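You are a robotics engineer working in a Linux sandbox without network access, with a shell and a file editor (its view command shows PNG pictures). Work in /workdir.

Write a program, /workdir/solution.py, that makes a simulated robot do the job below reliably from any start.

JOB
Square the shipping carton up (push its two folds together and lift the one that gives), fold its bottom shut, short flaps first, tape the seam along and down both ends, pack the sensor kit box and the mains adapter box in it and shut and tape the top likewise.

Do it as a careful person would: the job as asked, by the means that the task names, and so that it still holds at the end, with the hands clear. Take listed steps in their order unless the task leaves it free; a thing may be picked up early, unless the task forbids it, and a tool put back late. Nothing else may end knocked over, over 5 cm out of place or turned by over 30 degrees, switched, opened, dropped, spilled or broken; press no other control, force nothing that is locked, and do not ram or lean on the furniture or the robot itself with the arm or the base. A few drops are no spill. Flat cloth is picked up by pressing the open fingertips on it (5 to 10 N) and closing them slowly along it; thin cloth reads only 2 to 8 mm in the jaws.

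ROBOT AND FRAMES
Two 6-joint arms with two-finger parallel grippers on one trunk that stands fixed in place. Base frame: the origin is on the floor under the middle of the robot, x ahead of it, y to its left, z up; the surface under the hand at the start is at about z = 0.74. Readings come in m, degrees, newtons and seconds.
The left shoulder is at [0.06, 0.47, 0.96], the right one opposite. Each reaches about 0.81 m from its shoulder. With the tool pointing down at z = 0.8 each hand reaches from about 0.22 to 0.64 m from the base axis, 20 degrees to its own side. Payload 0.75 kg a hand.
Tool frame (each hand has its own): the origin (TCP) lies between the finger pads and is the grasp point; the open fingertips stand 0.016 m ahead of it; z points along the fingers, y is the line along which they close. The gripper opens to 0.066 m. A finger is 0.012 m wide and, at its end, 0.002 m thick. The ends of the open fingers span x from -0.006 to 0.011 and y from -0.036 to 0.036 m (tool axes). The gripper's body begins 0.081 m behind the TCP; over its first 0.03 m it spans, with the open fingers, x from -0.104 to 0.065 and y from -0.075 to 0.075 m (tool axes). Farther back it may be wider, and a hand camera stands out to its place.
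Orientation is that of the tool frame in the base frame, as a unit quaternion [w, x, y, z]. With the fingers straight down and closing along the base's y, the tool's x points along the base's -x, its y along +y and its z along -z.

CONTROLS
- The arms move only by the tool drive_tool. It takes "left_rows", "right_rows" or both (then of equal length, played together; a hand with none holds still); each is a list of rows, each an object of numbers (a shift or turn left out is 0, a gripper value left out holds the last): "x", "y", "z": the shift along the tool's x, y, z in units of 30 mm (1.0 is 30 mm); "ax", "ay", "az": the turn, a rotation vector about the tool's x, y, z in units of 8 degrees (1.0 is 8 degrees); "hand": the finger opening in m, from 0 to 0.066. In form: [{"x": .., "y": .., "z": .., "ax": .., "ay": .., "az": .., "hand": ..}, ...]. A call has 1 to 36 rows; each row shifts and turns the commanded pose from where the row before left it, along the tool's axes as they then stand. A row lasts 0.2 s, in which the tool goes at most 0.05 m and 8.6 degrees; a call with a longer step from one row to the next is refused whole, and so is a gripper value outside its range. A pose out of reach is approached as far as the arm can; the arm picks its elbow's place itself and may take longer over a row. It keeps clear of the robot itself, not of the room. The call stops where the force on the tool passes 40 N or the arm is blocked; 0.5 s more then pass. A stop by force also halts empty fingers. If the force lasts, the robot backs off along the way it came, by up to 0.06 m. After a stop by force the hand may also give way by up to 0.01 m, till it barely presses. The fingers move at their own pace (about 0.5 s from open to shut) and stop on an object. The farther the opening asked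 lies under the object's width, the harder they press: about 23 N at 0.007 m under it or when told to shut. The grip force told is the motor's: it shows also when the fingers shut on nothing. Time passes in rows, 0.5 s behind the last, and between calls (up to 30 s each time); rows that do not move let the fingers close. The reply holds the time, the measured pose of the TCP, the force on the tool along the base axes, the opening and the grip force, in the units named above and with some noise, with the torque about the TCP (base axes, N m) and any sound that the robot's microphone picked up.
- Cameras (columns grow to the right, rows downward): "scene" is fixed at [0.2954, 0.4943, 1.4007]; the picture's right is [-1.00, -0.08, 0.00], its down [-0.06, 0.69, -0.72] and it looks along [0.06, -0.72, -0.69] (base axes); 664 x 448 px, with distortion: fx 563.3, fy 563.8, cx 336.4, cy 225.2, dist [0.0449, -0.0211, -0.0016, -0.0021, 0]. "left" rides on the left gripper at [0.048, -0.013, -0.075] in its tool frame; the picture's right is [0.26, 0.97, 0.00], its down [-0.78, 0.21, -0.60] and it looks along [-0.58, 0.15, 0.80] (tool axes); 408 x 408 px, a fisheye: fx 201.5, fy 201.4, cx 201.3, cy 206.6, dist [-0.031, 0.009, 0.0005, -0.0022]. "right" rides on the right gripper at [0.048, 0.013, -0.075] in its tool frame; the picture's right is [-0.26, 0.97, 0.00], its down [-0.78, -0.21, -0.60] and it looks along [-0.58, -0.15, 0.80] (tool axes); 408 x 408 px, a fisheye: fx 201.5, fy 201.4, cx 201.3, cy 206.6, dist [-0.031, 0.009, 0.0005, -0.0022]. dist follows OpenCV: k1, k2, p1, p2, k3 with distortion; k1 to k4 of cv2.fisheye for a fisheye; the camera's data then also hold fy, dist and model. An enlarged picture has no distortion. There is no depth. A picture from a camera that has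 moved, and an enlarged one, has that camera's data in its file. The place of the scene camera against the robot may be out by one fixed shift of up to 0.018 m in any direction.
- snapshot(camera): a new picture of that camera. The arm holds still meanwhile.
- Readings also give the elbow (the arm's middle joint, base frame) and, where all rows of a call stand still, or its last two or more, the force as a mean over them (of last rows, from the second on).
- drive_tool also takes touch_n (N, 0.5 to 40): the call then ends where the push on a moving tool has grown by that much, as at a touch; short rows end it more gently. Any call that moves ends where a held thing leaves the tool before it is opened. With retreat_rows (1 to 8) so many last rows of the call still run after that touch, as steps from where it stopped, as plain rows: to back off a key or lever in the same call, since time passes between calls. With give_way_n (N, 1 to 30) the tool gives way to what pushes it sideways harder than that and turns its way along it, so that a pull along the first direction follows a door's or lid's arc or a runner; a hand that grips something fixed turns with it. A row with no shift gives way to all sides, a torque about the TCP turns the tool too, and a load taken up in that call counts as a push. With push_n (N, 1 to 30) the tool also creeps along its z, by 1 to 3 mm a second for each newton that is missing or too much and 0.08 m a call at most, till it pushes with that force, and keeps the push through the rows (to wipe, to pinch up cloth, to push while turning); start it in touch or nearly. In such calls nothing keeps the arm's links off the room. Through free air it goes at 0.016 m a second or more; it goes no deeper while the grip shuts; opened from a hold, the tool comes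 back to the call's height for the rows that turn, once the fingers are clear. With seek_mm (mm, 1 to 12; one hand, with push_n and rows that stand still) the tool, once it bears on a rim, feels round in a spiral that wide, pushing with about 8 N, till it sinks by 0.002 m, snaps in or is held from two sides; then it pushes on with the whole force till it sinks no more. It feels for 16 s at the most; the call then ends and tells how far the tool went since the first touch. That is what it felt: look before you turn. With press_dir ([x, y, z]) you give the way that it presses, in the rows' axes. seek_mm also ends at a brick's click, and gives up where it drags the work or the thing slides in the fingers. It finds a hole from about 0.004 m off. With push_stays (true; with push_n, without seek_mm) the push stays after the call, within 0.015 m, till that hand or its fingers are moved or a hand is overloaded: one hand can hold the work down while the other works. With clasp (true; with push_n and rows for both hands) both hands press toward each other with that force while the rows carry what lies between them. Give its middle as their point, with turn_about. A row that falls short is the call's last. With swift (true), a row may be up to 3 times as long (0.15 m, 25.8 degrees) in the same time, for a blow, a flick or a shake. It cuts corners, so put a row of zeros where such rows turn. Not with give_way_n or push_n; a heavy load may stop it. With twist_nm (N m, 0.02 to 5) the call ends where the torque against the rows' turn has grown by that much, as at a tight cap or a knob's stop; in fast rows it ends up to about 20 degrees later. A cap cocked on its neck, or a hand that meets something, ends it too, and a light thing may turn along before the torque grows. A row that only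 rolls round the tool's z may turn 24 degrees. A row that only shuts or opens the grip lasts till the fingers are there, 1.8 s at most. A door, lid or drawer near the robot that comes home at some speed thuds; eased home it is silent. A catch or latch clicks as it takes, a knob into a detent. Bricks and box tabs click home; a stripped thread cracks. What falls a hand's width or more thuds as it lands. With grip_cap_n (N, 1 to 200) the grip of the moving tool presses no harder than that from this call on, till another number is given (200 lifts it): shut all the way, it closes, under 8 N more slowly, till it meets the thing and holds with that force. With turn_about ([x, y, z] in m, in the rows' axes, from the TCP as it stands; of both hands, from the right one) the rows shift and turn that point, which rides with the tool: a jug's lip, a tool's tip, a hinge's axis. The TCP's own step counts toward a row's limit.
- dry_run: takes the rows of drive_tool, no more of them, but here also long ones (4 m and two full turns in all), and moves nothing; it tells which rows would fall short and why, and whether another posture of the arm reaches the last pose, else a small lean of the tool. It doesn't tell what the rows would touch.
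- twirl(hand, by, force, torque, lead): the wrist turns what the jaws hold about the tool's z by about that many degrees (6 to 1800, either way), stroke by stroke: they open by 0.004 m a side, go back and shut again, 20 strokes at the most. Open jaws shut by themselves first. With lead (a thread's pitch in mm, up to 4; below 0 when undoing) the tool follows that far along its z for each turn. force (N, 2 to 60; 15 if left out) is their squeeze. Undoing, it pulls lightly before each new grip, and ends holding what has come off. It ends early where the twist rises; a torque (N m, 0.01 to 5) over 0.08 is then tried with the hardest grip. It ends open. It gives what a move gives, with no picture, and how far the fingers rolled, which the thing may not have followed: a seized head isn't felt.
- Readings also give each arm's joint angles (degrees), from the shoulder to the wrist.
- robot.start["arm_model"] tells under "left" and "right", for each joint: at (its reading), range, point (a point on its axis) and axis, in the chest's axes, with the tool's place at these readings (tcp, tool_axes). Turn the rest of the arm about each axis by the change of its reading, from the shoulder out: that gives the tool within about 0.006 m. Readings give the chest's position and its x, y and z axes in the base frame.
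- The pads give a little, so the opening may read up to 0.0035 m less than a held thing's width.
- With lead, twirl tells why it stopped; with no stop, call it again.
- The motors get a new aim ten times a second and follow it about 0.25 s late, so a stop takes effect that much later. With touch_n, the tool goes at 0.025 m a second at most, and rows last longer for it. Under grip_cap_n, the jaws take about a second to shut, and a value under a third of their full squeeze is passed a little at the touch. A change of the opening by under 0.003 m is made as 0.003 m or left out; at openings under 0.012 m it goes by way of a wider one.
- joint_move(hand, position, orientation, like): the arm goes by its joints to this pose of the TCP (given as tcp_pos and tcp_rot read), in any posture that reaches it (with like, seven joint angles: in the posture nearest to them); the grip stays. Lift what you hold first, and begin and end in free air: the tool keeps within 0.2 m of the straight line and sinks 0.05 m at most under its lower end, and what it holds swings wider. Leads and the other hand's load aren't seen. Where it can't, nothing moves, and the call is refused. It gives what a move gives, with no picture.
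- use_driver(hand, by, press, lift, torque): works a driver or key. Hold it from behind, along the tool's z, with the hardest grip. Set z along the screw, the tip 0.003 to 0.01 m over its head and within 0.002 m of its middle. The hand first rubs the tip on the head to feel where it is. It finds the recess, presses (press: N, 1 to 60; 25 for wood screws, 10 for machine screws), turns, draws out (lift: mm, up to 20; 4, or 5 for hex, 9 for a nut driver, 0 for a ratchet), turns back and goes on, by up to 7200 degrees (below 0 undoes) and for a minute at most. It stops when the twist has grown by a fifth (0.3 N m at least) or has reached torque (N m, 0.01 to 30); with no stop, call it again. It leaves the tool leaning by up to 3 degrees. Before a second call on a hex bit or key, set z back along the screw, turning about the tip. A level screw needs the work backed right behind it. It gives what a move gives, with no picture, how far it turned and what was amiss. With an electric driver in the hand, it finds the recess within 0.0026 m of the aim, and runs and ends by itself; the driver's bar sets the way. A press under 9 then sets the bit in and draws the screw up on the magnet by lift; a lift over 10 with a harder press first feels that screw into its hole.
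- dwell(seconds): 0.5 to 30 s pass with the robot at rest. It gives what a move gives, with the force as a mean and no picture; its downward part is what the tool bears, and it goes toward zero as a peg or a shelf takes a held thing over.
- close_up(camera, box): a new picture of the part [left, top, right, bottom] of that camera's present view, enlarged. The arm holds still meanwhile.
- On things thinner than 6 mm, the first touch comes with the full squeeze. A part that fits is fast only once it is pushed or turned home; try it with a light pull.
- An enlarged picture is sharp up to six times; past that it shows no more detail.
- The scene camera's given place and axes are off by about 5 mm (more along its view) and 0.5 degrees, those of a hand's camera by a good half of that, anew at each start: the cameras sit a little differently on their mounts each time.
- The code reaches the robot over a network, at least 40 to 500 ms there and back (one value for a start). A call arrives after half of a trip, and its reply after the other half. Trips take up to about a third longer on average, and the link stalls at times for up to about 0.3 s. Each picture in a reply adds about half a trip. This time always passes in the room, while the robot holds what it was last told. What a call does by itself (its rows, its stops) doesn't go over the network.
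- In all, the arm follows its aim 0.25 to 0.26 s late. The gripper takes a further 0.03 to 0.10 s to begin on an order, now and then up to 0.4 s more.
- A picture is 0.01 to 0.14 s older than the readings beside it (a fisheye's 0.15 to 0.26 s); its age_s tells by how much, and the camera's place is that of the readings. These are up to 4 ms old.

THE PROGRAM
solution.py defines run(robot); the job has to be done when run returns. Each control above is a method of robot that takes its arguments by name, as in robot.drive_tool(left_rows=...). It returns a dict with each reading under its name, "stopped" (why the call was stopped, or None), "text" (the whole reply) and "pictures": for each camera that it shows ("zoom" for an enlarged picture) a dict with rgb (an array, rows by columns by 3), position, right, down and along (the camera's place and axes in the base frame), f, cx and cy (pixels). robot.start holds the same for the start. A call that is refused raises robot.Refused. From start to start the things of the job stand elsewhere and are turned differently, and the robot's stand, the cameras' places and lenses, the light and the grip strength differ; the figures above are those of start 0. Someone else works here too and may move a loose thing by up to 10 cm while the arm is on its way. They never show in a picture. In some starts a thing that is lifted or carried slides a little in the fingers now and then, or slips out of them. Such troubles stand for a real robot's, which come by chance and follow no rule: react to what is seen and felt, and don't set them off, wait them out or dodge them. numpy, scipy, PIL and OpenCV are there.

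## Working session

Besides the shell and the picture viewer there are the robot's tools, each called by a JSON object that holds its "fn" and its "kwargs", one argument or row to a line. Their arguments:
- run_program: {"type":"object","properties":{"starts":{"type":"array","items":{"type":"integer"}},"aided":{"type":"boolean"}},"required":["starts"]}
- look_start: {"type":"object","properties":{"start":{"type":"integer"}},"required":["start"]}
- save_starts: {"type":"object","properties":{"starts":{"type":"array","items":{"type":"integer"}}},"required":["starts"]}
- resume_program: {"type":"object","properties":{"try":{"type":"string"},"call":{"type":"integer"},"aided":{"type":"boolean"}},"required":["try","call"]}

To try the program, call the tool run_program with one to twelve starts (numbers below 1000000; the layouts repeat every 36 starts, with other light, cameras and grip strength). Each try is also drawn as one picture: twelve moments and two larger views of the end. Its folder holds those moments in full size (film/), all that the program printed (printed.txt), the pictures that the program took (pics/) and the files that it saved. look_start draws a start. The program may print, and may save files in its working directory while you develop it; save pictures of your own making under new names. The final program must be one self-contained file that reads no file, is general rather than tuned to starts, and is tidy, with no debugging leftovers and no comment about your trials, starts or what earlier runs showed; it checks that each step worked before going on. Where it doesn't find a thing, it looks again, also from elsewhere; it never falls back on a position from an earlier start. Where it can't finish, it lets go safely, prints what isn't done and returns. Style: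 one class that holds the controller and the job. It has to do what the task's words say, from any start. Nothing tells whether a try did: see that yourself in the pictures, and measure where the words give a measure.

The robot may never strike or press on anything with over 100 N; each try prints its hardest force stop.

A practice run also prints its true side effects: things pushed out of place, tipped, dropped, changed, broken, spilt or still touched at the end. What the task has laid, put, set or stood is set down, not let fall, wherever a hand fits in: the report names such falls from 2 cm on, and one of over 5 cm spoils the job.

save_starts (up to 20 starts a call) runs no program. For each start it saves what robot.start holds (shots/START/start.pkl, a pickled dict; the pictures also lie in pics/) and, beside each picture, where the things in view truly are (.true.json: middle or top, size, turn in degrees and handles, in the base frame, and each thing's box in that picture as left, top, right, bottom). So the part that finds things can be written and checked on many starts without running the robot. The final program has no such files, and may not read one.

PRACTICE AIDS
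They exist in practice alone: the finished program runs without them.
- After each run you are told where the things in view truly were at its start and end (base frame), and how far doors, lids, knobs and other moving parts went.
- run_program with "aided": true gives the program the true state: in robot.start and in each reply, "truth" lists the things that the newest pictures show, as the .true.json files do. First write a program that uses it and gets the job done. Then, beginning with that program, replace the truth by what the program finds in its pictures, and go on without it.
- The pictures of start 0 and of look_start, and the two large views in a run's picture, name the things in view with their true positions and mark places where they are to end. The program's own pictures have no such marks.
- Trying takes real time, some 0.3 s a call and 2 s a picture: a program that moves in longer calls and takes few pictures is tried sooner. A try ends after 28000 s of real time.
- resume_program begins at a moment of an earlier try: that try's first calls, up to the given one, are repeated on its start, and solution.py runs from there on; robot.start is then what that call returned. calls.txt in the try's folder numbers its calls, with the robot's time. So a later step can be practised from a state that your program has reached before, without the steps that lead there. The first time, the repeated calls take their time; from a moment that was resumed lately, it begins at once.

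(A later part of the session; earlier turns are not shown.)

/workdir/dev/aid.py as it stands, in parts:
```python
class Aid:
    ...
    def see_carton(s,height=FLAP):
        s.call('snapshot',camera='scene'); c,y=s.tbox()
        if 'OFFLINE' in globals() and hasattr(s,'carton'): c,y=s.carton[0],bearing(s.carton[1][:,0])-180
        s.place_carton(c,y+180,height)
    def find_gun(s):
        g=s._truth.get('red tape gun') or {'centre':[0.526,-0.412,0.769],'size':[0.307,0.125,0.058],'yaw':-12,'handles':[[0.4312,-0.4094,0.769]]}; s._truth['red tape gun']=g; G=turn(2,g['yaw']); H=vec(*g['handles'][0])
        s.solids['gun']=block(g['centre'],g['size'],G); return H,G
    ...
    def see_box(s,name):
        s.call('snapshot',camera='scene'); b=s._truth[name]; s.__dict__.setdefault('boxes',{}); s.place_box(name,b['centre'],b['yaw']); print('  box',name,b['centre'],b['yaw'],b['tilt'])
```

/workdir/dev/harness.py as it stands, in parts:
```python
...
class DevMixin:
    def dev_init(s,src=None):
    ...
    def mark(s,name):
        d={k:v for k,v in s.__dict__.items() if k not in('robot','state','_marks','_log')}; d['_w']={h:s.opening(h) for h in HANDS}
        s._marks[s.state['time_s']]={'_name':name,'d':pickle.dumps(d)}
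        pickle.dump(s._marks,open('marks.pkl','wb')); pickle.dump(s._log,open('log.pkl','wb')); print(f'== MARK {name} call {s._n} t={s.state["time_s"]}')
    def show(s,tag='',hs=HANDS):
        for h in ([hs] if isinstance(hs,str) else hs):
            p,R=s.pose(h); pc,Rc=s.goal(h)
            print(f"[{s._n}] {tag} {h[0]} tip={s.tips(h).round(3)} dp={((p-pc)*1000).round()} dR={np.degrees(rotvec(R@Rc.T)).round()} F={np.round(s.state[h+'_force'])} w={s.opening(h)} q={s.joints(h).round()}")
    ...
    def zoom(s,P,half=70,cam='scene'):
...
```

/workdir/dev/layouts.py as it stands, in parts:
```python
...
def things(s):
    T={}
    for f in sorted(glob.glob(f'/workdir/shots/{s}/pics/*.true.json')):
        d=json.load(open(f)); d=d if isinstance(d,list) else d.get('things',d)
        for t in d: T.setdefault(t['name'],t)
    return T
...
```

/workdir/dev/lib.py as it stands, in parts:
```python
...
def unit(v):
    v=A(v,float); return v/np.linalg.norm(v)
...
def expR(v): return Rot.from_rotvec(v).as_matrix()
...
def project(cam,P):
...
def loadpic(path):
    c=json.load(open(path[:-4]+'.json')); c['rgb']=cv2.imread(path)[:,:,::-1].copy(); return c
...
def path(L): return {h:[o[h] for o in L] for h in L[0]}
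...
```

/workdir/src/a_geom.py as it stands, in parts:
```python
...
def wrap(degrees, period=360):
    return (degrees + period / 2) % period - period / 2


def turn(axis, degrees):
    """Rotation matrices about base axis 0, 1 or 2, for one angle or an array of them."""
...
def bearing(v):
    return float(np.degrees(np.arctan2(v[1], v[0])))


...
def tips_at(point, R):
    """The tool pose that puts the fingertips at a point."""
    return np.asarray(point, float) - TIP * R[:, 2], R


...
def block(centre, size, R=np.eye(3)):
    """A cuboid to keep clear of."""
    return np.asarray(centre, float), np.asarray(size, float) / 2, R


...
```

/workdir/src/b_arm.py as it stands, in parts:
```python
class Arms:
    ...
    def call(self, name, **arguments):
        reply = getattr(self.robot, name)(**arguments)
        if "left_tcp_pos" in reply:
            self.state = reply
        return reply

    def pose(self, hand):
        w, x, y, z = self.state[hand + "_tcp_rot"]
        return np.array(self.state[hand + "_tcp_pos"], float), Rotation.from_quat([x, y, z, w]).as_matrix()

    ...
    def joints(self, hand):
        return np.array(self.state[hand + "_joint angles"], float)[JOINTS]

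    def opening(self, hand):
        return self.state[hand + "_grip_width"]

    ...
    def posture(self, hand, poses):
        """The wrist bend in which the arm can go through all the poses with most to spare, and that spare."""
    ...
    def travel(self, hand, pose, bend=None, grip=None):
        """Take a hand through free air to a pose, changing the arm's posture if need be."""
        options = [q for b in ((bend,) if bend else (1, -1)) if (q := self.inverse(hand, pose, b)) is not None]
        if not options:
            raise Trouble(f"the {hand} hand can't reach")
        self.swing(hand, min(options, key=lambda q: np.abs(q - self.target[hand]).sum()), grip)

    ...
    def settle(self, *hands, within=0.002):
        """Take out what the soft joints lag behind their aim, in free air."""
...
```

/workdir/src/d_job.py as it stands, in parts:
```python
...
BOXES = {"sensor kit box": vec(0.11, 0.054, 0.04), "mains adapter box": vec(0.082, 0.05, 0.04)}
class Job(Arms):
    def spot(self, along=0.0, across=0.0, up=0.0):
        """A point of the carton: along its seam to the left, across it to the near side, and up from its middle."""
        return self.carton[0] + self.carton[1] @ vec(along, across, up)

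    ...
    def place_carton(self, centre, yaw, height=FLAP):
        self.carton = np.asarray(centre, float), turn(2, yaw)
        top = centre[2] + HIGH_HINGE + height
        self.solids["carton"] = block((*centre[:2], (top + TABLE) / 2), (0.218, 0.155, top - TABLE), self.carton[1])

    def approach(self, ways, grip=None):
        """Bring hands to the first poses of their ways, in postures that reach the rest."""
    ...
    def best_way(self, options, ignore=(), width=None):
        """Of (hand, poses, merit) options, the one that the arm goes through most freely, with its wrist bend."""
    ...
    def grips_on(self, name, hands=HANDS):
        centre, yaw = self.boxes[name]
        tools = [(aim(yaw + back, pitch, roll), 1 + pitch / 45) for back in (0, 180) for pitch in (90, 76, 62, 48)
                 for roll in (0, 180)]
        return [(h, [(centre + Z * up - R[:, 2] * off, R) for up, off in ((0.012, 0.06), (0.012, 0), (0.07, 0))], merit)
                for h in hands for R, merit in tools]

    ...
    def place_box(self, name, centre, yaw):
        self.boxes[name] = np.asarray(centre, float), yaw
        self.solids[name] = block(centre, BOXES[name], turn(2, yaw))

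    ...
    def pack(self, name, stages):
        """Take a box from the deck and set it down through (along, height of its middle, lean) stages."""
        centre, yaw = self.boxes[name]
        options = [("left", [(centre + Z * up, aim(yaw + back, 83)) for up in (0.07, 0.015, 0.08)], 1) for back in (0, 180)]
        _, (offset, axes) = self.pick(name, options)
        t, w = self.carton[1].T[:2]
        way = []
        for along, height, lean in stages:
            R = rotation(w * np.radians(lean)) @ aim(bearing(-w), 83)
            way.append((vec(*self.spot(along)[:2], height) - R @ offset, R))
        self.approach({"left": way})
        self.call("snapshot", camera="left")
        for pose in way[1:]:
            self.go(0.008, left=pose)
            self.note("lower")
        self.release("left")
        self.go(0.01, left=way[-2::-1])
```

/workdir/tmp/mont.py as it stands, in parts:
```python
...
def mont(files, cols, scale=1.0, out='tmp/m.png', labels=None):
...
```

{"fn": "resume_program", "kwargs": {
  "try": "055_start9",
  "call": 268,
  "aided": true
}}

```text
start 9: the program crashed; ended at 626 s after 59 calls; force stops 0; side effects: pk node is still touched; picture: runs/056_start9/film.png
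truly, at the start (base frame, m): sensor kit box middle [0.631, 0.087, 0.76], turned 86.0 degrees; shipping carton inside top [0.406, -0.058, 0.818], turned -90.0 degrees; mains adapter box middle [0.5, 0.184, 0.76], turned 149.0 degrees; shipping carton back bottom flap middle [0.36, -0.208, 0.751], turned to 0.0 degrees (shut 90.0, open 0.0); shipping carton left bottom flap middle [0.366, -0.028, 0.748], turned to 0.0 degrees (shut 90.0, open 0.0); shipping carton front bottom flap middle [0.361, -0.058, 0.742], turned to 0.0 degrees (shut 90.0, open 0.0); blue patch lead middle [0.363, 0.322, 0.743]; shipping carton right bottom flap middle [0.364, -0.238, 0.744], turned to -0.0 degrees (shut 90.0, open 0.0); shipping carton back wall middle [0.449, -0.209, 0.751], turned to 178.0 degrees (shut 90.0, open 0.0); shipping carton left wall middle [0.45, -0.029, 0.748], turned to 2.0 degrees (shut 90.0, open 0.0); blue patch plug middle [0.472, 0.298, 0.746], turned -90.0 degrees; shipping carton right wall middle [0.449, -0.239, 0.744], turned to 2.0 degrees (shut 90.0, open 0.0); blue patch plug middle [0.472, 0.346, 0.746], turned -90.0 degrees; shipping carton left top flap middle [0.535, -0.029, 0.748], turned to 0.0 degrees (shut 90.0, open 0.0); shipping carton back top flap middle [0.538, -0.209, 0.751], turned to 0.0 degrees (shut 90.0, open 0.0); shipping carton front top flap middle [0.539, -0.059, 0.742], turned to 0.0 degrees (shut 90.0, open 0.0)
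truly, at the end (base frame, m): shipping carton middle [0.464, 0.007, 0.792], turned -82.0 degrees; sensor kit box middle [0.092, -0.009, 0.856], turned 0.0 degrees; mains adapter box middle [0.395, -0.053, 0.77], turned 8.0 degrees; shipping carton back top flap middle [0.297, -0.014, 0.878], turned to -22.1 degrees (shut 90.0, open 0.0); shipping carton back wall middle [0.311, -0.011, 0.792], turned to 88.4 degrees (shut 90.0, open 0.0); shipping carton back bottom flap middle [0.349, -0.006, 0.742], turned to 90.4 degrees (shut 90.0, open 0.0); shipping carton left top flap middle [0.372, 0.103, 0.877], turned to 0.0 degrees (shut 90.0, open 0.0); shipping carton right top flap middle [0.404, -0.108, 0.877], turned to 0.4 degrees (shut 90.0, open 0.0); shipping carton left wall middle [0.372, 0.103, 0.792], turned to 91.6 degrees (shut 90.0, open 0.0); shipping carton left bottom flap middle [0.376, 0.066, 0.752], turned to 99.1 degrees (shut 90.0, open 0.0); shipping carton right wall middle [0.403, -0.108, 0.792], turned to 91.6 degrees (shut 90.0, open 0.0); shipping carton right bottom flap middle [0.399, -0.07, 0.747], turned to 92.5 degrees (shut 90.0, open 0.0); red tape gun middle [0.526, -0.413, 0.769], turned -12.0 degrees; shipping carton front bottom flap middle [0.426, 0.001, 0.742], turned to 90.5 degrees (shut 90.0, open 0.0); fuse pack middle [0.319, -0.622, 0.757], turned 178.0 degrees; shipping carton front top flap middle [0.482, 0.01, 0.876], turned to -28.9 degrees (shut 90.0, open 0.0)
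truly, parts that move: shipping carton back bottom flap turns from 90 (shut) to 0 (open) degrees: 0 at the start, 0 to 90.5 on the way, 90.4 at the end; shipping carton left bottom flap turns from 90 (shut) to 0 (open) degrees: 0 at the start, 0 to 99.4 on the way, 99.1 at the end; shipping carton front bottom flap turns from 90 (shut) to 0 (open) degrees: 0 at the start, 0 to 90.6 on the way, 90.5 at the end; shipping carton right bottom flap turns from 90 (shut) to 0 (open) degrees: -0 at the start, -0 to 99.1 on the way, 92.5 at the end; shipping carton back wall turns from 90 (shut) to 0 (open) degrees: 178 at the start, 88.4 to 178 on the way, 88.4 at the end; shipping carton left wall turns from 90 (shut) to 0 (open) degrees: 2 at the start, 2 to 91.6 on the way, 91.6 at the end; shipping carton right wall turns from 90 (shut) to 0 (open) degrees: 2 at the start, 2 to 91.6 on the way, 91.6 at the end; shipping carton left top flap turns from 90 (shut) to 0 (open) degrees: 0 at the start, 0 to 0 on the way, 0 at the end
restored dragged 513.1 513.5
[284] parked wall 92 bot L99 R101 F91 B90 top L0 R0 F-1 B1 c=[ 0.392 -0.003  0.792] yaw=-89 tilt=90
[284] parked l tip=[ 0.083 -0.011  0.857] dp=[ 1. -1.  5.] dR=[-0. -0.  0.] F=[ 1. -0.  1.] w=0.0536 q=[  76.   35.   79.   28.   74. -114.]
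  box sensor kit box [0.091, -0.004, 0.853] 0.0 0
== MARK parked call 287 t=548.2
[299] splayed wall 92 bot L99 R101 F91 B90 top L0 R0 F-58 B-47 c=[ 0.389 -0.002  0.792] yaw=-81 tilt=90
[299] splayed l tip=[0.282 0.017 0.877] dp=[12.  1. 10.] dR=[-1. -1.  2.] F=[ 6. -1.  8.] w=0.0 q=[ 56.  17. 111.  49.  25. -72.]
[301]  wall 92 bot L99 R101 F91 B90 top L0 R0 F-29 B-22 c=[ 0.388 -0.003  0.792] yaw=-82 tilt=90
== MARK splayed call 301 t=573.4
[316] lower wall 92 bot L99 R99 F91 B90 top L0 R0 F-29 B-22 c=[ 0.388 -0.003  0.792] yaw=-82 tilt=90
[316] lower l tip=[ 0.397 -0.036  0.827] dp=[2. 1. 8.] dR=[-0. -0.  1.] F=[ 1. -0.  1.] w=0.0494 q=[56. 45. 65.  1. 50. 65.]
[318] lower wall 92 bot L99 R99 F91 B90 top L0 R0 F-29 B-22 c=[ 0.388 -0.003  0.792] yaw=-82 tilt=90
[318] lower l tip=[ 0.399 -0.053  0.791] dp=[2. 1. 7.] dR=[-0. -0.  0.] F=[-4.  8.  1.] w=0.0494 q=[57. 51. 60.  1. 50. 66.]
  box mains adapter box [0.395, -0.053, 0.77] 8.0 2
== MARK A call 321 t=614.4
  !![327] left hand out of reach, approached as far as the arm can: row 1 (row 1: the arm would meet the robot's body; short by 0.005 m and 1.0 degrees)
Traceback (most recent call last):
  File "solution.py", line 14, in run
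    d.pack(K,[(-0.015,0.96,14),(0.0,0.87,5),(0.015,0.82,0),(0.015,0.787,0),(0.0,0.784,0),(0.0,0.768,0)]); d.see_box(K); d.see_box(A); d.mark('K'); d.zoom(d.spot(),90)
    ~~~~~~^^^^^^^^^^^^^^^^^^^^^^^^^^^^^^^^^^^^^^^^^^^^^^^^^^^^^^^^^^^^^^^^^^^^^^^^^^^^^^^^^^^^^^^^^^^^^^
  File "<string>", line 242, in pack
  File "<string>", line 163, in pick
  File "<string>", line 256, in settle
  File "<string>", line 213, in play
<run_path>.Trouble: the arm stopped: out of reach
```

```bash
cd /workdir && sed -i 's/for up in (0.07, 0.015, 0.08)\]/for up in (0.07, 0.02, 0.08)]/' src/d_job.py && cat > solution.py <<'E'
for f in ('src/a_geom','src/b_arm','src/d_job','dev/harness','dev/aid'): exec(open(f'/workdir/{f}.py').read())
class D(Aid,DevMixin,Job):
    def see(d): d.see_carton(); d.place_carton(d.carton[0],90+wrap(bearing(d.carton[1][:,0])-90,180))
    def note(d,tag): d.fl(tag); d.show(tag,'left')
def run(robot):
    d=D(robot); d.dev_init('056'); K,A=BOXES
    d.pack(K,[(-0.015,0.96,14),(0.0,0.87,5),(0.015,0.82,0),(0.015,0.787,0),(0.0,0.784,0),(0.0,0.768,0)]); d.see_box(K); d.see_box(A); d.mark('K'); d.zoom(d.spot(),90)
E
```

```text
(no output)
```

{"fn": "resume_program", "kwargs": {
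  "try": "056_start9",
  "call": 321,
  "aided": true
}}

```text
start 9: the program crashed; ended at 630 s after 9 calls; force stops 0; side effects: pk node is still touched; picture: runs/057_start9/film.png
truly, at the start (base frame, m): sensor kit box middle [0.631, 0.087, 0.76], turned 86.0 degrees; shipping carton inside top [0.406, -0.058, 0.818], turned -90.0 degrees; mains adapter box middle [0.5, 0.184, 0.76], turned 149.0 degrees; shipping carton back bottom flap middle [0.36, -0.208, 0.751], turned to 0.0 degrees (shut 90.0, open 0.0); shipping carton left bottom flap middle [0.366, -0.028, 0.748], turned to 0.0 degrees (shut 90.0, open 0.0); shipping carton front bottom flap middle [0.361, -0.058, 0.742], turned to 0.0 degrees (shut 90.0, open 0.0); blue patch lead middle [0.363, 0.322, 0.743]; shipping carton right bottom flap middle [0.364, -0.238, 0.744], turned to -0.0 degrees (shut 90.0, open 0.0); shipping carton back wall middle [0.449, -0.209, 0.751], turned to 178.0 degrees (shut 90.0, open 0.0); shipping carton left wall middle [0.45, -0.029, 0.748], turned to 2.0 degrees (shut 90.0, open 0.0); blue patch plug middle [0.472, 0.298, 0.746], turned -90.0 degrees; shipping carton right wall middle [0.449, -0.239, 0.744], turned to 2.0 degrees (shut 90.0, open 0.0); blue patch plug middle [0.472, 0.346, 0.746], turned -90.0 degrees; shipping carton left top flap middle [0.535, -0.029, 0.748], turned to 0.0 degrees (shut 90.0, open 0.0); shipping carton back top flap middle [0.538, -0.209, 0.751], turned to 0.0 degrees (shut 90.0, open 0.0); shipping carton front top flap middle [0.539, -0.059, 0.742], turned to 0.0 degrees (shut 90.0, open 0.0)
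truly, at the end (base frame, m): shipping carton middle [0.464, 0.007, 0.792], turned -81.0 degrees; sensor kit box middle [0.091, -0.006, 0.853], turned 0.0 degrees; mains adapter box middle [0.397, -0.062, 0.77], turned 8.0 degrees; shipping carton back top flap middle [0.297, -0.013, 0.878], turned to -22.1 degrees (shut 90.0, open 0.0); shipping carton back wall middle [0.311, -0.011, 0.792], turned to 88.4 degrees (shut 90.0, open 0.0); shipping carton back bottom flap middle [0.349, -0.006, 0.742], turned to 90.4 degrees (shut 90.0, open 0.0); shipping carton left top flap middle [0.372, 0.104, 0.877], turned to 0.0 degrees (shut 90.0, open 0.0); shipping carton right top flap middle [0.404, -0.108, 0.877], turned to 0.4 degrees (shut 90.0, open 0.0); shipping carton left wall middle [0.372, 0.104, 0.792], turned to 91.6 degrees (shut 90.0, open 0.0); shipping carton left bottom flap middle [0.376, 0.066, 0.752], turned to 99.1 degrees (shut 90.0, open 0.0); shipping carton right wall middle [0.403, -0.108, 0.792], turned to 91.6 degrees (shut 90.0, open 0.0); shipping carton front bottom flap middle [0.426, 0.001, 0.742], turned to 90.6 degrees (shut 90.0, open 0.0); red tape gun middle [0.526, -0.413, 0.769], turned -12.0 degrees; fuse pack middle [0.319, -0.622, 0.757], turned 178.0 degrees; shipping carton front top flap middle [0.482, 0.01, 0.876], turned to -28.9 degrees (shut 90.0, open 0.0); earthing block middle [0.316, -0.685, 0.759], turned -94.0 degrees
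truly, parts that move: shipping carton back bottom flap turns from 90 (shut) to 0 (open) degrees: 0 at the start, 0 to 90.5 on the way, 90.4 at the end; shipping carton left bottom flap turns from 90 (shut) to 0 (open) degrees: 0 at the start, 0 to 99.4 on the way, 99.1 at the end; shipping carton front bottom flap turns from 90 (shut) to 0 (open) degrees: 0 at the start, 0 to 90.6 on the way, 90.6 at the end; shipping carton right bottom flap turns from 90 (shut) to 0 (open) degrees: -0 at the start, -0 to -0 on the way, -0 at the end; shipping carton back wall turns from 90 (shut) to 0 (open) degrees: 178 at the start, 88.4 to 178 on the way, 88.4 at the end; shipping carton left wall turns from 90 (shut) to 0 (open) degrees: 2 at the start, 2 to 91.6 on the way, 91.6 at the end; shipping carton right wall turns from 90 (shut) to 0 (open) degrees: 2 at the start, 2 to 91.6 on the way, 91.6 at the end; shipping carton left top flap turns from 90 (shut) to 0 (open) degrees: 0 at the start, 0 to 0 on the way, 0 at the end
restored A 614.4 614.8
  !![330] left hand out of reach, approached as far as the arm can: row 1 (row 1: the arm would meet the robot's body; short by 0.009 m and 1.0 degrees)
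Traceback (most recent call last):
  File "solution.py", line 7, in run
    d.pack(K,[(-0.015,0.96,14),(0.0,0.87,5),(0.015,0.82,0),(0.015,0.787,0),(0.0,0.784,0),(0.0,0.768,0)]); d.see_box(K); d.see_box(A); d.mark('K'); d.zoom(d.spot(),90)
    ~~~~~~^^^^^^^^^^^^^^^^^^^^^^^^^^^^^^^^^^^^^^^^^^^^^^^^^^^^^^^^^^^^^^^^^^^^^^^^^^^^^^^^^^^^^^^^^^^^^^
  File "<string>", line 242, in pack
  File "<string>", line 163, in pick
  File "<string>", line 256, in settle
  File "<string>", line 213, in play
<run_path>.Trouble: the arm stopped: out of reach
```

```bash
cd /workdir && ls tmp | tr '\n' ' '; ls shots/9 shots/9/pics; python3 - <<'E'
import json
d=json.load(open('shots/9/pics/000_left.true.json'))
print(type(d), len(d))
for t in (d if isinstance(d,list) else d.get('things',d))[:5]: print(t)
print(open('shots/9/pics/000_left.json').read()[:900])
E
cat dev/layouts.py; sed -n 200,236p dev/lib.py
```

```text
f.py fitk.py id2.py ident.py k.py k2.py k3.py k4.py k5.py k6.py lay.py m.png m0.png m1.png m2.png mont.py s52.py v.py shots/9:
pics
start.pkl

shots/9/pics:
000_left.json
000_left.png
000_left.true.json
000_right.json
000_right.png
000_right.true.json
000_scene.json
000_scene.png
000_scene.true.json
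<class 'dict'> 2
{'name': 'sensor kit box', 'centre': [0.631, 0.087, 0.76], 'size': [0.11, 0.054, 0.04], 'yaw': 86.0, 'tilt': 0, 'foot_top_z': [0.74, 0.78], 'box': [114, 231, 168, 269]}
{'name': 'shipping carton inside', 'top': [0.406, -0.058, 0.818], 'size': [0.198, 0.138], 'yaw': -90.0}
{'name': 'mains adapter box', 'centre': [0.5, 0.184, 0.76], 'size': [0.082, 0.05, 0.04], 'yaw': 149.0, 'tilt': 0, 'foot_top_z': [0.74, 0.78], 'box': [171, 187, 222, 238]}
{'name': 'shipping carton back bottom flap', 'centre': [0.36, -0.208, 0.751], 'handles': [[0.33, -0.242, 0.751]], 'moves': 'turns', 'axis': [-0.01, -1.0, 0.0], 'pivot': [0.398, -0.208, 0.751], 'now': 0.0, 'shut_open': [90.0, 0.0], 'box': [-17, 62, 77, 161]}
{'name': 'shipping carton left bottom flap', 'centre': [0.366, -0.028, 0.748], 'handles': [[0.336, -0.052, 0.749]], 'moves': 'turns', 'axis': [-0.01, -1.0, 0.03], 'pivot': [0.404, -0.028, 0.748], 'now': 0.0, 'shut_open': [90.0, 0.0], 'box': [48, 82, 139, 159]}
{"position": [0.2794, 0.1197, 1.0614], "right": [-0.249, 0.9683, 0.0209], "down": [0.7849, 0.1892, 0.5901], "along": [0.5674, 0.1633, -0.8071], "f": 201.5, "cx": 201.3, "cy": 206.6, "fy": 201.4, "dist": [-0.031, 0.009, 0.0005, -0.0022], "model": "fisheye", "age_s": 0.175}
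import json,glob,numpy as np,cv2,sys
sys.path.insert(0,'/workdir/dev')
def things(s):
    T={}
    for f in sorted(glob.glob(f'/workdir/shots/{s}/pics/*.true.json')):
        d=json.load(open(f)); d=d if isinstance(d,list) else d.get('things',d)
        for t in d: T.setdefault(t['name'],t)
    return T
if __name__=='__main__':
    names={}
    for s in range(36):
        T=things(s)
        for k in T: names.setdefault(k,[]).append(s)
    for k,v in names.items():
        if 'carton' in k and 'leaflet' not in k: continue
        t=things(v[0])[k]; print(k,len(v),{a:b for a,b in t.items() if a in('centre','size','yaw','foot_top_z','top_z','tilt')})
def goto2(d,tg,step=0.035,ang=7.5,**kw):
    """tg: {hand:(p,R,qseed)} joint-space lines, both together"""
    Q={}
    for h,(p,R,seed) in tg.items():
        ch=d.ch[h]; q0,_=ch.ik(*d.cmd[h],d.q(h)); q,e=ch.ik(A(p,float),R,q0 if seed is None else seed,it=150)
        if e>1e-3: print('IK miss',h,e,q)
        Q[h]=(q0,q)
    m=1
    for h,(a,b) in Q.items():
        n=int(np.abs(b-a).max()/4)+2
        P=[d.ch[h].fk(a+(b-a)*t) for t in np.linspace(0,1,n+1)]
        L=n*max(max(np.linalg.norm(P[i+1][0]-P[i][0])/step,np.degrees(np.linalg.norm(logR(P[i+1][1]@P[i][1].T)))/ang,np.abs(b-a).max()/n/8) for i in range(n))
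        m=max(m,int(L*1.05)+1)
    return d.move(**{h:[d.ch[h].fk(a+(b-a)*t) for t in np.linspace(0,1,m+1)[1:]] for h,(a,b) in Q.items()},step=0.049,ang=8.5,**kw)
def resync(d):
    a={h+'_rows':[{}] for h in ('left','right')}
    d.call('drive_tool',**a)
_oldinit=Dev.__init__; _oldmove=Dev.move
def _init(s,robot,src=None):
    _oldinit(s,robot); s.log={}
    if src:
        import glob
        L=pickle.load(open(glob.glob(f'/workdir/runs/{src}*/**/cmd.pkl',recursive=True)[0],'rb'))
        t=max(k for k in L if k<=robot.start['time_s']+0.05); s.cmd=dict(L[t]); s.log={k:v for k,v in L.items() if k<=t}
def _move(s,*a,**k):
    r=_oldmove(s,*a,**k); s.log[r['time_s']]=dict(s.cmd); pickle.dump(s.log,open('cmd.pkl','wb')); return r
Dev.__init__=_init; Dev.move=_move
def where(d):
    T=d.truth; W={k:A(T[f'shipping carton {k} wall']['centre']) for k in ('left','right','back')}
    return W
def path(L): return {h:[o[h] for o in L] for h in L[0]}
def box(d):
    W=where(d); c=(W['left']+W['right'])/2; u=unit((W['right']-W['left'])*[1,1,0]); return c,np.degrees(np.arctan2(u[1],u[0]))
def fl(d):
    T=d.truth; g=lambda k:T.get('shipping carton '+k,{}).get('now',-99)
    c,y=box(d)
    return f"wall {g('left wall'):.0f} bot L{g('left bottom flap'):.0f} R{g('right bottom flap'):.0f} F{g('front bottom flap'):.0f} B{g('back bottom flap'):.0f} top L{g('left top flap'):.0f} R{g('right top flap'):.0f} F{g('front top flap'):.0f} B{g('back top flap'):.0f} c={c.round(3)} yaw={y:.0f}"
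```

```bash
cd /workdir && cat > tmp/camerr.py <<'E'
import sys,json,itertools,numpy as np,pickle
sys.path.insert(0,'dev'); import lib
from scipy.optimize import least_squares
np.set_printoptions(precision=1,suppress=True,linewidth=200)
def corners(t):
    R=lib.rv([0,0,1],t['yaw']); c=np.array(t['centre']); s=np.array(t['size'])/2
    return c+(np.array(list(itertools.product((-1,1),repeat=3)))*s)@R.T
def fit(cam,things):
    T=[t for t in things if 'centre' in t and 'size' in t and len(t['size'])==3 and 'box' in t and t.get('tilt',0)==0 and 'yaw' in t]
    if len(T)<3: return None
    M=np.array([cam['right'],cam['down'],cam['along']])
    def res(x):
        c=dict(cam); c['position']=np.array(cam['position'])+x[:3]/1000; c['right'],c['down'],c['along']=M@lib.expR(np.radians(x[3:])).T
        r=[]
        for t in T:
            u=lib.project(c,corners(t)); r+=list(np.r_[u.min(0),u.max(0)]-t['box'])
        return np.r_[r,x[:3]/30]
    o=least_squares(res,np.zeros(6),loss='soft_l1'); return o.x,np.median(np.abs(o.fun)),len(T)
if __name__=='__main__':
  for s in range(0,36,2):
    line=f'{s:2d}'
    for h in ('left','right','scene'):
        cam=json.load(open(f'shots/{s}/pics/000_{h}.json')); d=json.load(open(f'shots/{s}/pics/000_{h}.true.json'))
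        o=fit(cam,d['things'])
        line+=f' | {h[0]} '+('-' if o is None else f'{o[0][:3]} {o[0][3:]} r{o[1]:.1f} n{o[2]}')
    print(line)
E
python3 tmp/camerr.py
```

```text
 0 | l [-18.3   5.4 -17.4] [-2.4 -4.8  2.4] r0.7 n3 | r [ 86.4 126.7   2.7] [-10.8  15.3   1.8] r1.2 n3 | s [ 35.7  40.3 -15.5] [-2.9  2.6 -0.6] r0.9 n4
 2 | l - | r - | s -
 4 | l [-132.2  168.7  -67.4] [-24.6 -27.3   0. ] r0.7 n3 | r - | s [-69.4 108.  -28.9] [-5.9 -5.9 -3.2] r1.7 n3
 6 | l [ -14.2  211.1 -152.7] [-47.4  -0.4   3.3] r1.9 n3 | r - | s [  7.6 215.5   3.7] [-13.9   4.6  -0.1] r2.7 n3
 8 | l - | r - | s -
10 | l [-32.1 -21.5 -10.7] [ 2.1 -5.6  0.4] r0.8 n3 | r - | s [ -0.5 176.7 -66.8] [-9.3  0.6 -1. ] r0.8 n3
12 | l [ -21.6  237.4 -154.4] [-48.5  -2.2   2.2] r1.9 n3 | r - | s -
14 | l - | r - | s -
16 | l [-45.6 -21.5 -14.5] [ 0.4 -7.4  5.8] r0.8 n3 | r - | s [  5.4 271.9  -2.2] [-16.9   3.4  -2.2] r2.5 n3
18 | l [22.   0.2 11.6] [ 2.5  0.9 -0.2] r0.5 n3 | r - | s -
20 | l [38.  -6.5 22.3] [-1.7  6.4  5.4] r2.1 n4 | r [22.4 64.5 21.2] [ -2.1   4.1 -10.2] r1.9 n3 | s [-56.6  20.5  13.1] [ 1.1 -3.8 -1.7] r1.2 n4
22 | l [-11.9  12.1  11.3] [0.5 0.1 0.3] r1.6 n3 | r - | s [ 82.9 242.7 -53.9] [-7.9  6.  -1.6] r2.8 n3
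24 | l [-55.5  50.1 -66.1] [-9.8 -9.3  0.8] r2.1 n3 | r - | s [-58.3  29.5  61.4] [-3.2 -2.5 -1.9] r4.8 n4
26 | l [-28.9  97.5 -20.7] [-21.6  -3.4   1.5] r1.0 n3 | r - | s [ 8.8 62.3 -5. ] [-2.2  0.2 -0.8] r0.6 n3
28 | l [  -4.8  239.7 -126.6] [-40.7  -3.9  -4.4] r1.4 n3 | r - | s -
30 | l - | r - | s -
32 | l [10.9 41.7 11.2] [-4.7  0.2  1. ] r0.4 n3 | r [-73.   82.2 -21.2] [ -3.1 -14.   -5. ] r2.4 n3 | s [-22.7 106.6   4.6] [-3.2 -0.5 -1.1] r0.8 n3
34 | l [ 3.  20.8  0.3] [-4.4 -1.1 -0.3] r1.0 n4 | r [-15.6 127.8  -1. ] [-15.1  -6.6   0.3] r3.1 n3 | s [ 4.2 33.1 -2.6] [-2.  -0.1  0.2] r0.7 n4
```

```bash
cd /workdir && cat tmp/mont.py; python3 - <<'E'
import sys; sys.path.insert(0,'tmp')
from mont import mont
f=[f'shots/{s}/pics/000_left.png' for s in range(0,36,2)]
mont(f,6,0.62,'tmp/m.png',[str(s) for s in range(0,36,2)])
E
```

```text
import cv2, numpy as np, sys
def mont(files, cols, scale=1.0, out='tmp/m.png', labels=None):
    ims=[]
    for i,f in enumerate(files):
        im=cv2.imread(f) if isinstance(f,str) else f.copy()
        im=cv2.resize(im,None,fx=scale,fy=scale,interpolation=cv2.INTER_AREA if scale<1 else cv2.INTER_CUBIC)
        if labels: cv2.putText(im,str(labels[i]),(5,20),0,0.6,(0,255,255),2)
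        ims.append(im)
    h=max(i.shape[0] for i in ims); w=max(i.shape[1] for i in ims)
    rows=(len(ims)+cols-1)//cols
    M=np.zeros((rows*h,cols*w,3),np.uint8)
    for k,im in enumerate(ims):
        M[k//cols*h:k//cols*h+im.shape[0],k%cols*w:k%cols*w+im.shape[1]]=im
    cv2.imwrite(out,M)
```

View /workdir/tmp/m.png

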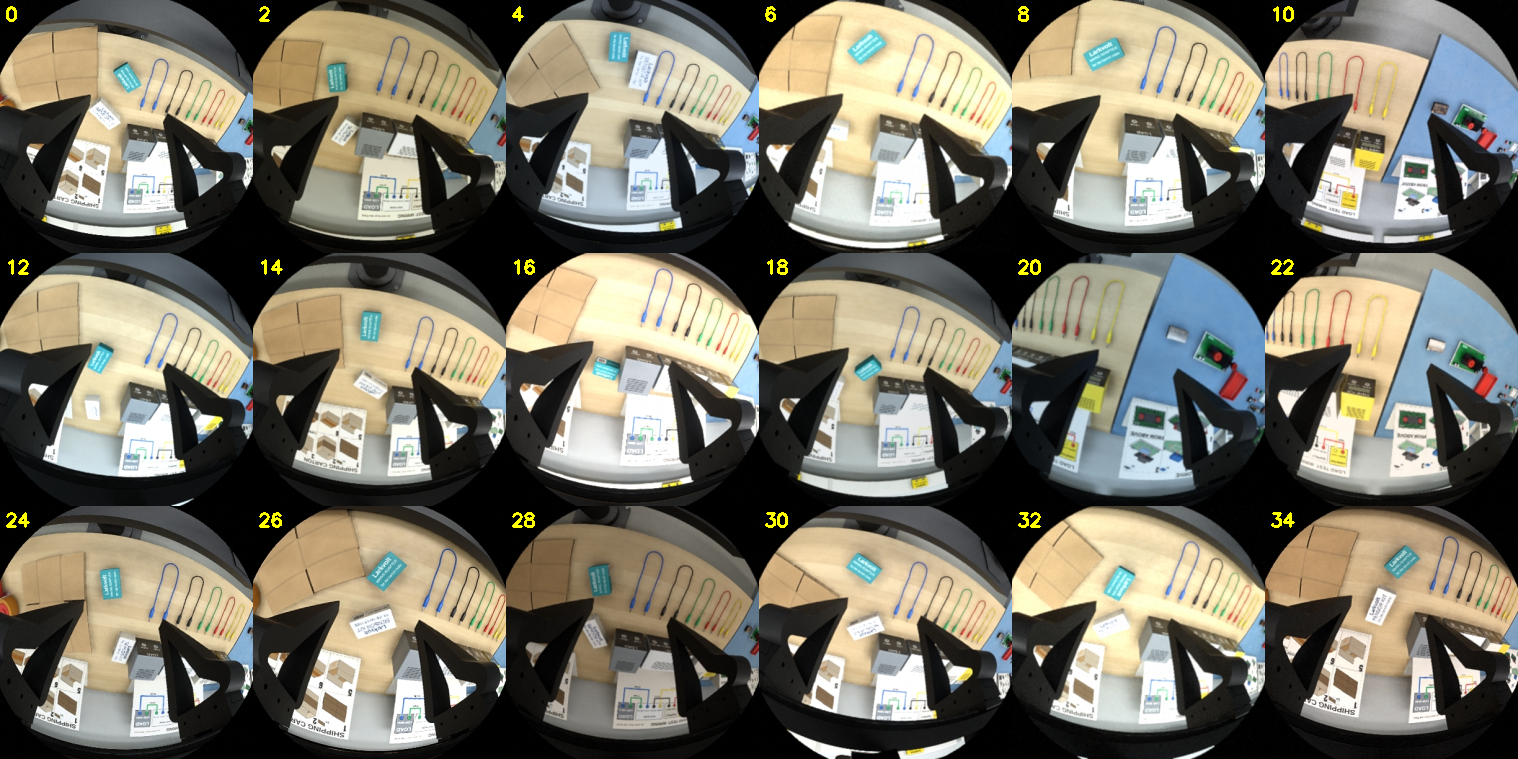

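```bash
cd /workdir && sed -n 150,200p dev/lib.py | grep -n "def ortho" -A12; cat > tmp/o1.py <<'E'
import sys,json,numpy as np,cv2
sys.path.insert(0,'dev'); sys.path.insert(0,'tmp'); import lib,layouts
from mont import mont
ims=[];lab=[]
for s in (0,6,9,14,16,24,26,32):
    T=layouts.things(s)
    cam=lib.loadpic(f'shots/{s}/pics/000_scene.png')
    W={k:T.get(f'shipping carton {k} wall') for k in ('left','right','back')}
    a,b=np.array(W['left']['centre']),np.array(W['right']['centre']); u=lib.unit((b-a)*[1,1,0]); v=np.cross([0,0,1],u); c=(a+b)/2
    U,V=np.meshgrid(np.arange(-0.21,0.21,0.001),np.arange(0.16,-0.16,-0.001))
    P=c+U[...,None]*u+V[...,None]*v; P[...,2]=0.75
    uv=lib.project(cam,P.reshape(-1,3)).reshape(*U.shape,2).astype('f4')
    ims.append(cv2.remap(cam['rgb'][:,:,::-1],uv[...,0],uv[...,1],cv2.INTER_CUBIC)); lab.append(s)
mont(ims,4,0.9,'tmp/m.png',lab)
T=layouts.things(9)
for k,t in T.items():
    if 'shipping' in k: print(k,{a:b for a,b in t.items() if a in('centre','pivot','axis','size')})
E
python3 tmp/o1.py
```

```text
11:def ortho(cam,c,yaw,z,half=(0.18,0.1),res=0.0005,grid=True):
12-    us=np.arange(-half[0],half[0],res); vs=np.arange(half[1],-half[1],-res)
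13-    U,V=np.meshgrid(us,vs); R=rv(Z,yaw)
14-    P=np.stack([U,V,0*U],-1).reshape(-1,3)@R.T+[c[0],c[1],z]
15-    uv=project(cam,P).reshape(U.shape+(2,)).astype(np.float32)
16-    im=cv2.remap(cam['rgb'][:,:,::-1].copy(),uv[...,0],uv[...,1],cv2.INTER_CUBIC)
17-    if grid:
18-        for u in np.arange(-0.3,0.31,0.02):
19-            for v in np.arange(-0.3,0.31,0.02):
20-                cv2.circle(im,(int(round((u+half[0])/res)),int(round((half[1]-v)/res))),3 if abs(u)+abs(v)<1e-6 else 1,(255,255,0),-1)
21-    return im
22-def look(d,cam,P,half=60,c=None):
23-    c=c or (d.rb.start['pictures'].get('scene') if cam=='scene' else None) or d.snap(cam)Traceback (most recent call last):
  File "/workdir/tmp/o1.py", line 9, in <module>
    a,b=np.array(W['left']['centre']),np.array(W['right']['centre']); u=lib.unit((b-a)*[1,1,0]); v=np.cross([0,0,1],u); c=(a+b)/2
                                               ~~~~~~~~~~^^^^^^^^^^
TypeError: 'NoneType' object is not subscriptable
```

View /workdir/tmp/m.png

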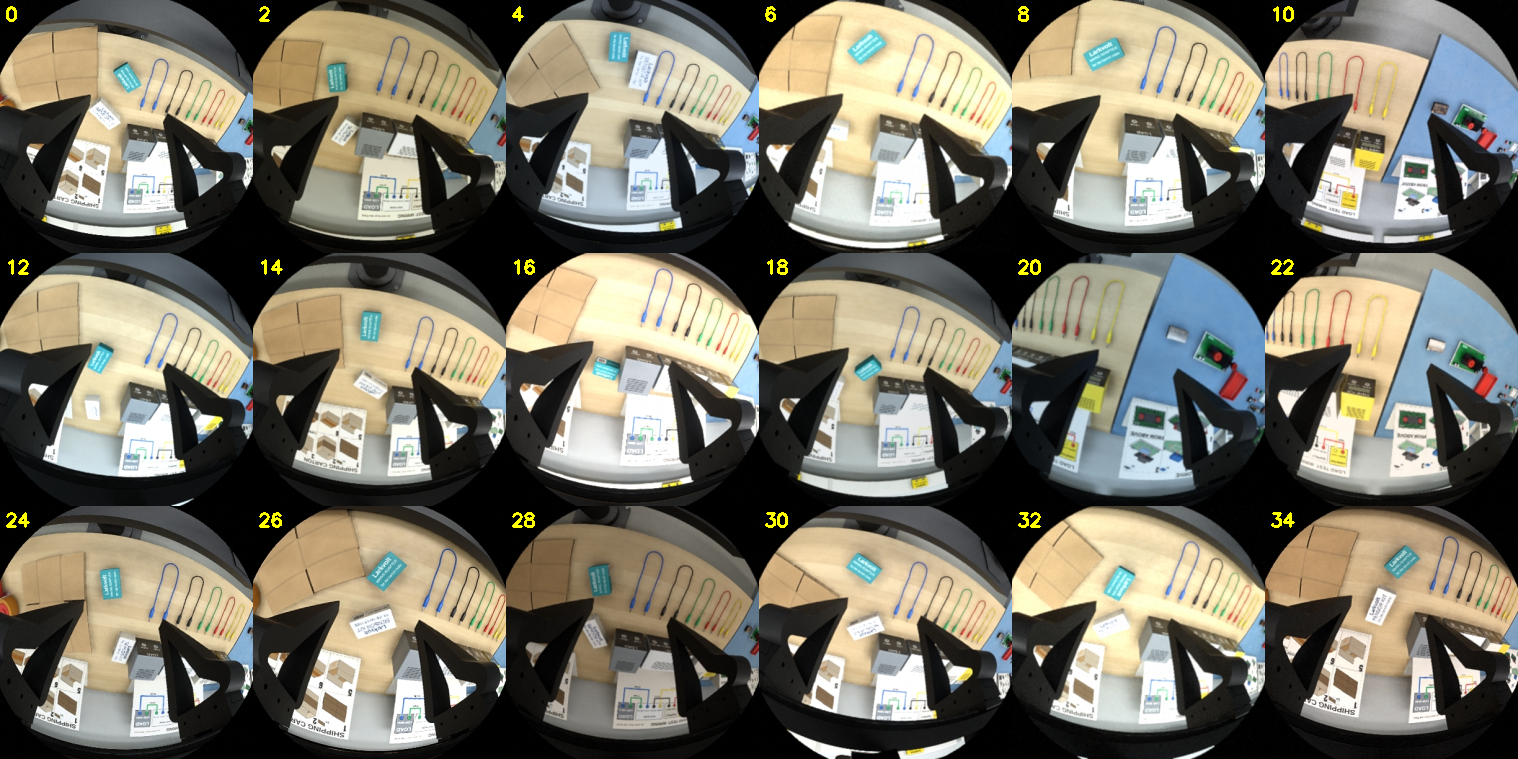

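```bash
cd /workdir && cat > solution.py <<'E'
for f in ('src/a_geom','src/b_arm','src/d_job','dev/harness','dev/aid'): exec(open(f'/workdir/{f}.py').read())
class D(Aid,DevMixin,Job):
    def shot(d,h,tag):
        p=d.call('snapshot',camera=h)['pictures'][h]
        d.shots.append(dict(tag=tag,hand=h,pic=dict(p),pose=d.pose(h),q=d.joints(h),w=d.opening(h),truth=dict(d._truth)))
def run(robot):
    d=D(robot); d.dev_init(); d.shots=[]; d.boxes={}
    d.solids['all']=block((0.55,0,0.78),(0.7,1.6,0.08)); d.solids['back']=block((0.85,0,0.88),(0.3,1.6,0.3))
    S={'left':tips_at(vec(0.36,0.14,1.04),aim(0,78)),'right':tips_at(vec(0.36,-0.3,1.04),aim(0,78))}
    try:
        order=HANDS if d.pose('right')[0][1]<-0.15 else HANDS[::-1]
        for h in order: d.travel(h,S[h],grip=0.066)
        d.settle(*HANDS)
        for h in HANDS: d.shot(h,'survey')
        d.call('snapshot',camera='scene')
        del d.solids['all']
        for n in BOXES:
            b=d._truth[n]; d.place_box(n,b['centre'],b['yaw'])
        W=[vec(*d.T(k+' wall')['centre']) for k in ('left','right')]; c=(W[0]+W[1])/2
        for n in BOXES:
            o=d.best_way(d.grips_on(n,['left']),[n],0.066)
            if o is None: print('far',n); continue
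            h,way,bend=o; p,R=way[0]
            d.travel(h,(p-R[:,2]*0.02,R),bend); d.settle(h); d.shot(h,n)
        def look(h,tag,R,dist,at=c):
            try: d.travel(h,tips_at(at-R[:,2]*dist,R)); d.settle(h); d.shot(h,tag)
            except Trouble as e: print(tag,h,e)
        d.travel('left',tips_at(vec(0.3,0.3,1.04),aim(0,78)))
        if 'red tape gun' in d._truth:
            H,G=d.find_gun()
            look('right','gun top',aim(0,85),0.2,H+G@vec(0.08,0,0))
            for skew in (0,4,-4,8,-8):
                tool=turn(2,skew)@G@GUN_TOOL; way=[(H+G@GRASP+Z*up,tool) for up in (0.07,0,0.1)]
                if d.posture('right',way)[1]>1.5: break
            else: print('gun unreachable')
            try: d.approach({'right':way}); d.shot('right','gun hover')
            except Trouble as e: print(e)
        look('right','pack',aim(0,85),0.22); look('right','pack',aim(90,70),0.2); look('right','pack',aim(60,50,90),0.2)
        d.travel('right',tips_at(vec(0.3,-0.45,1.04),aim(0,78)))
        look('left','pack',aim(0,75),0.22); look('left','pack',aim(-90,55),0.22); look('left','pack',aim(-90,52,90),0.2)
    except Exception as e: print('ERR',repr(e))
    pickle.dump(d.shots,open('shots.pkl','wb'))
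E
python3 dev/offline.py start 9 2>&1 | tail -5;  python3 dev/offline.py start 0 2>&1 | tail -5
```

```text
far sensor kit box
pack left the left hand can't reach
ERR KeyError('right wall')
```

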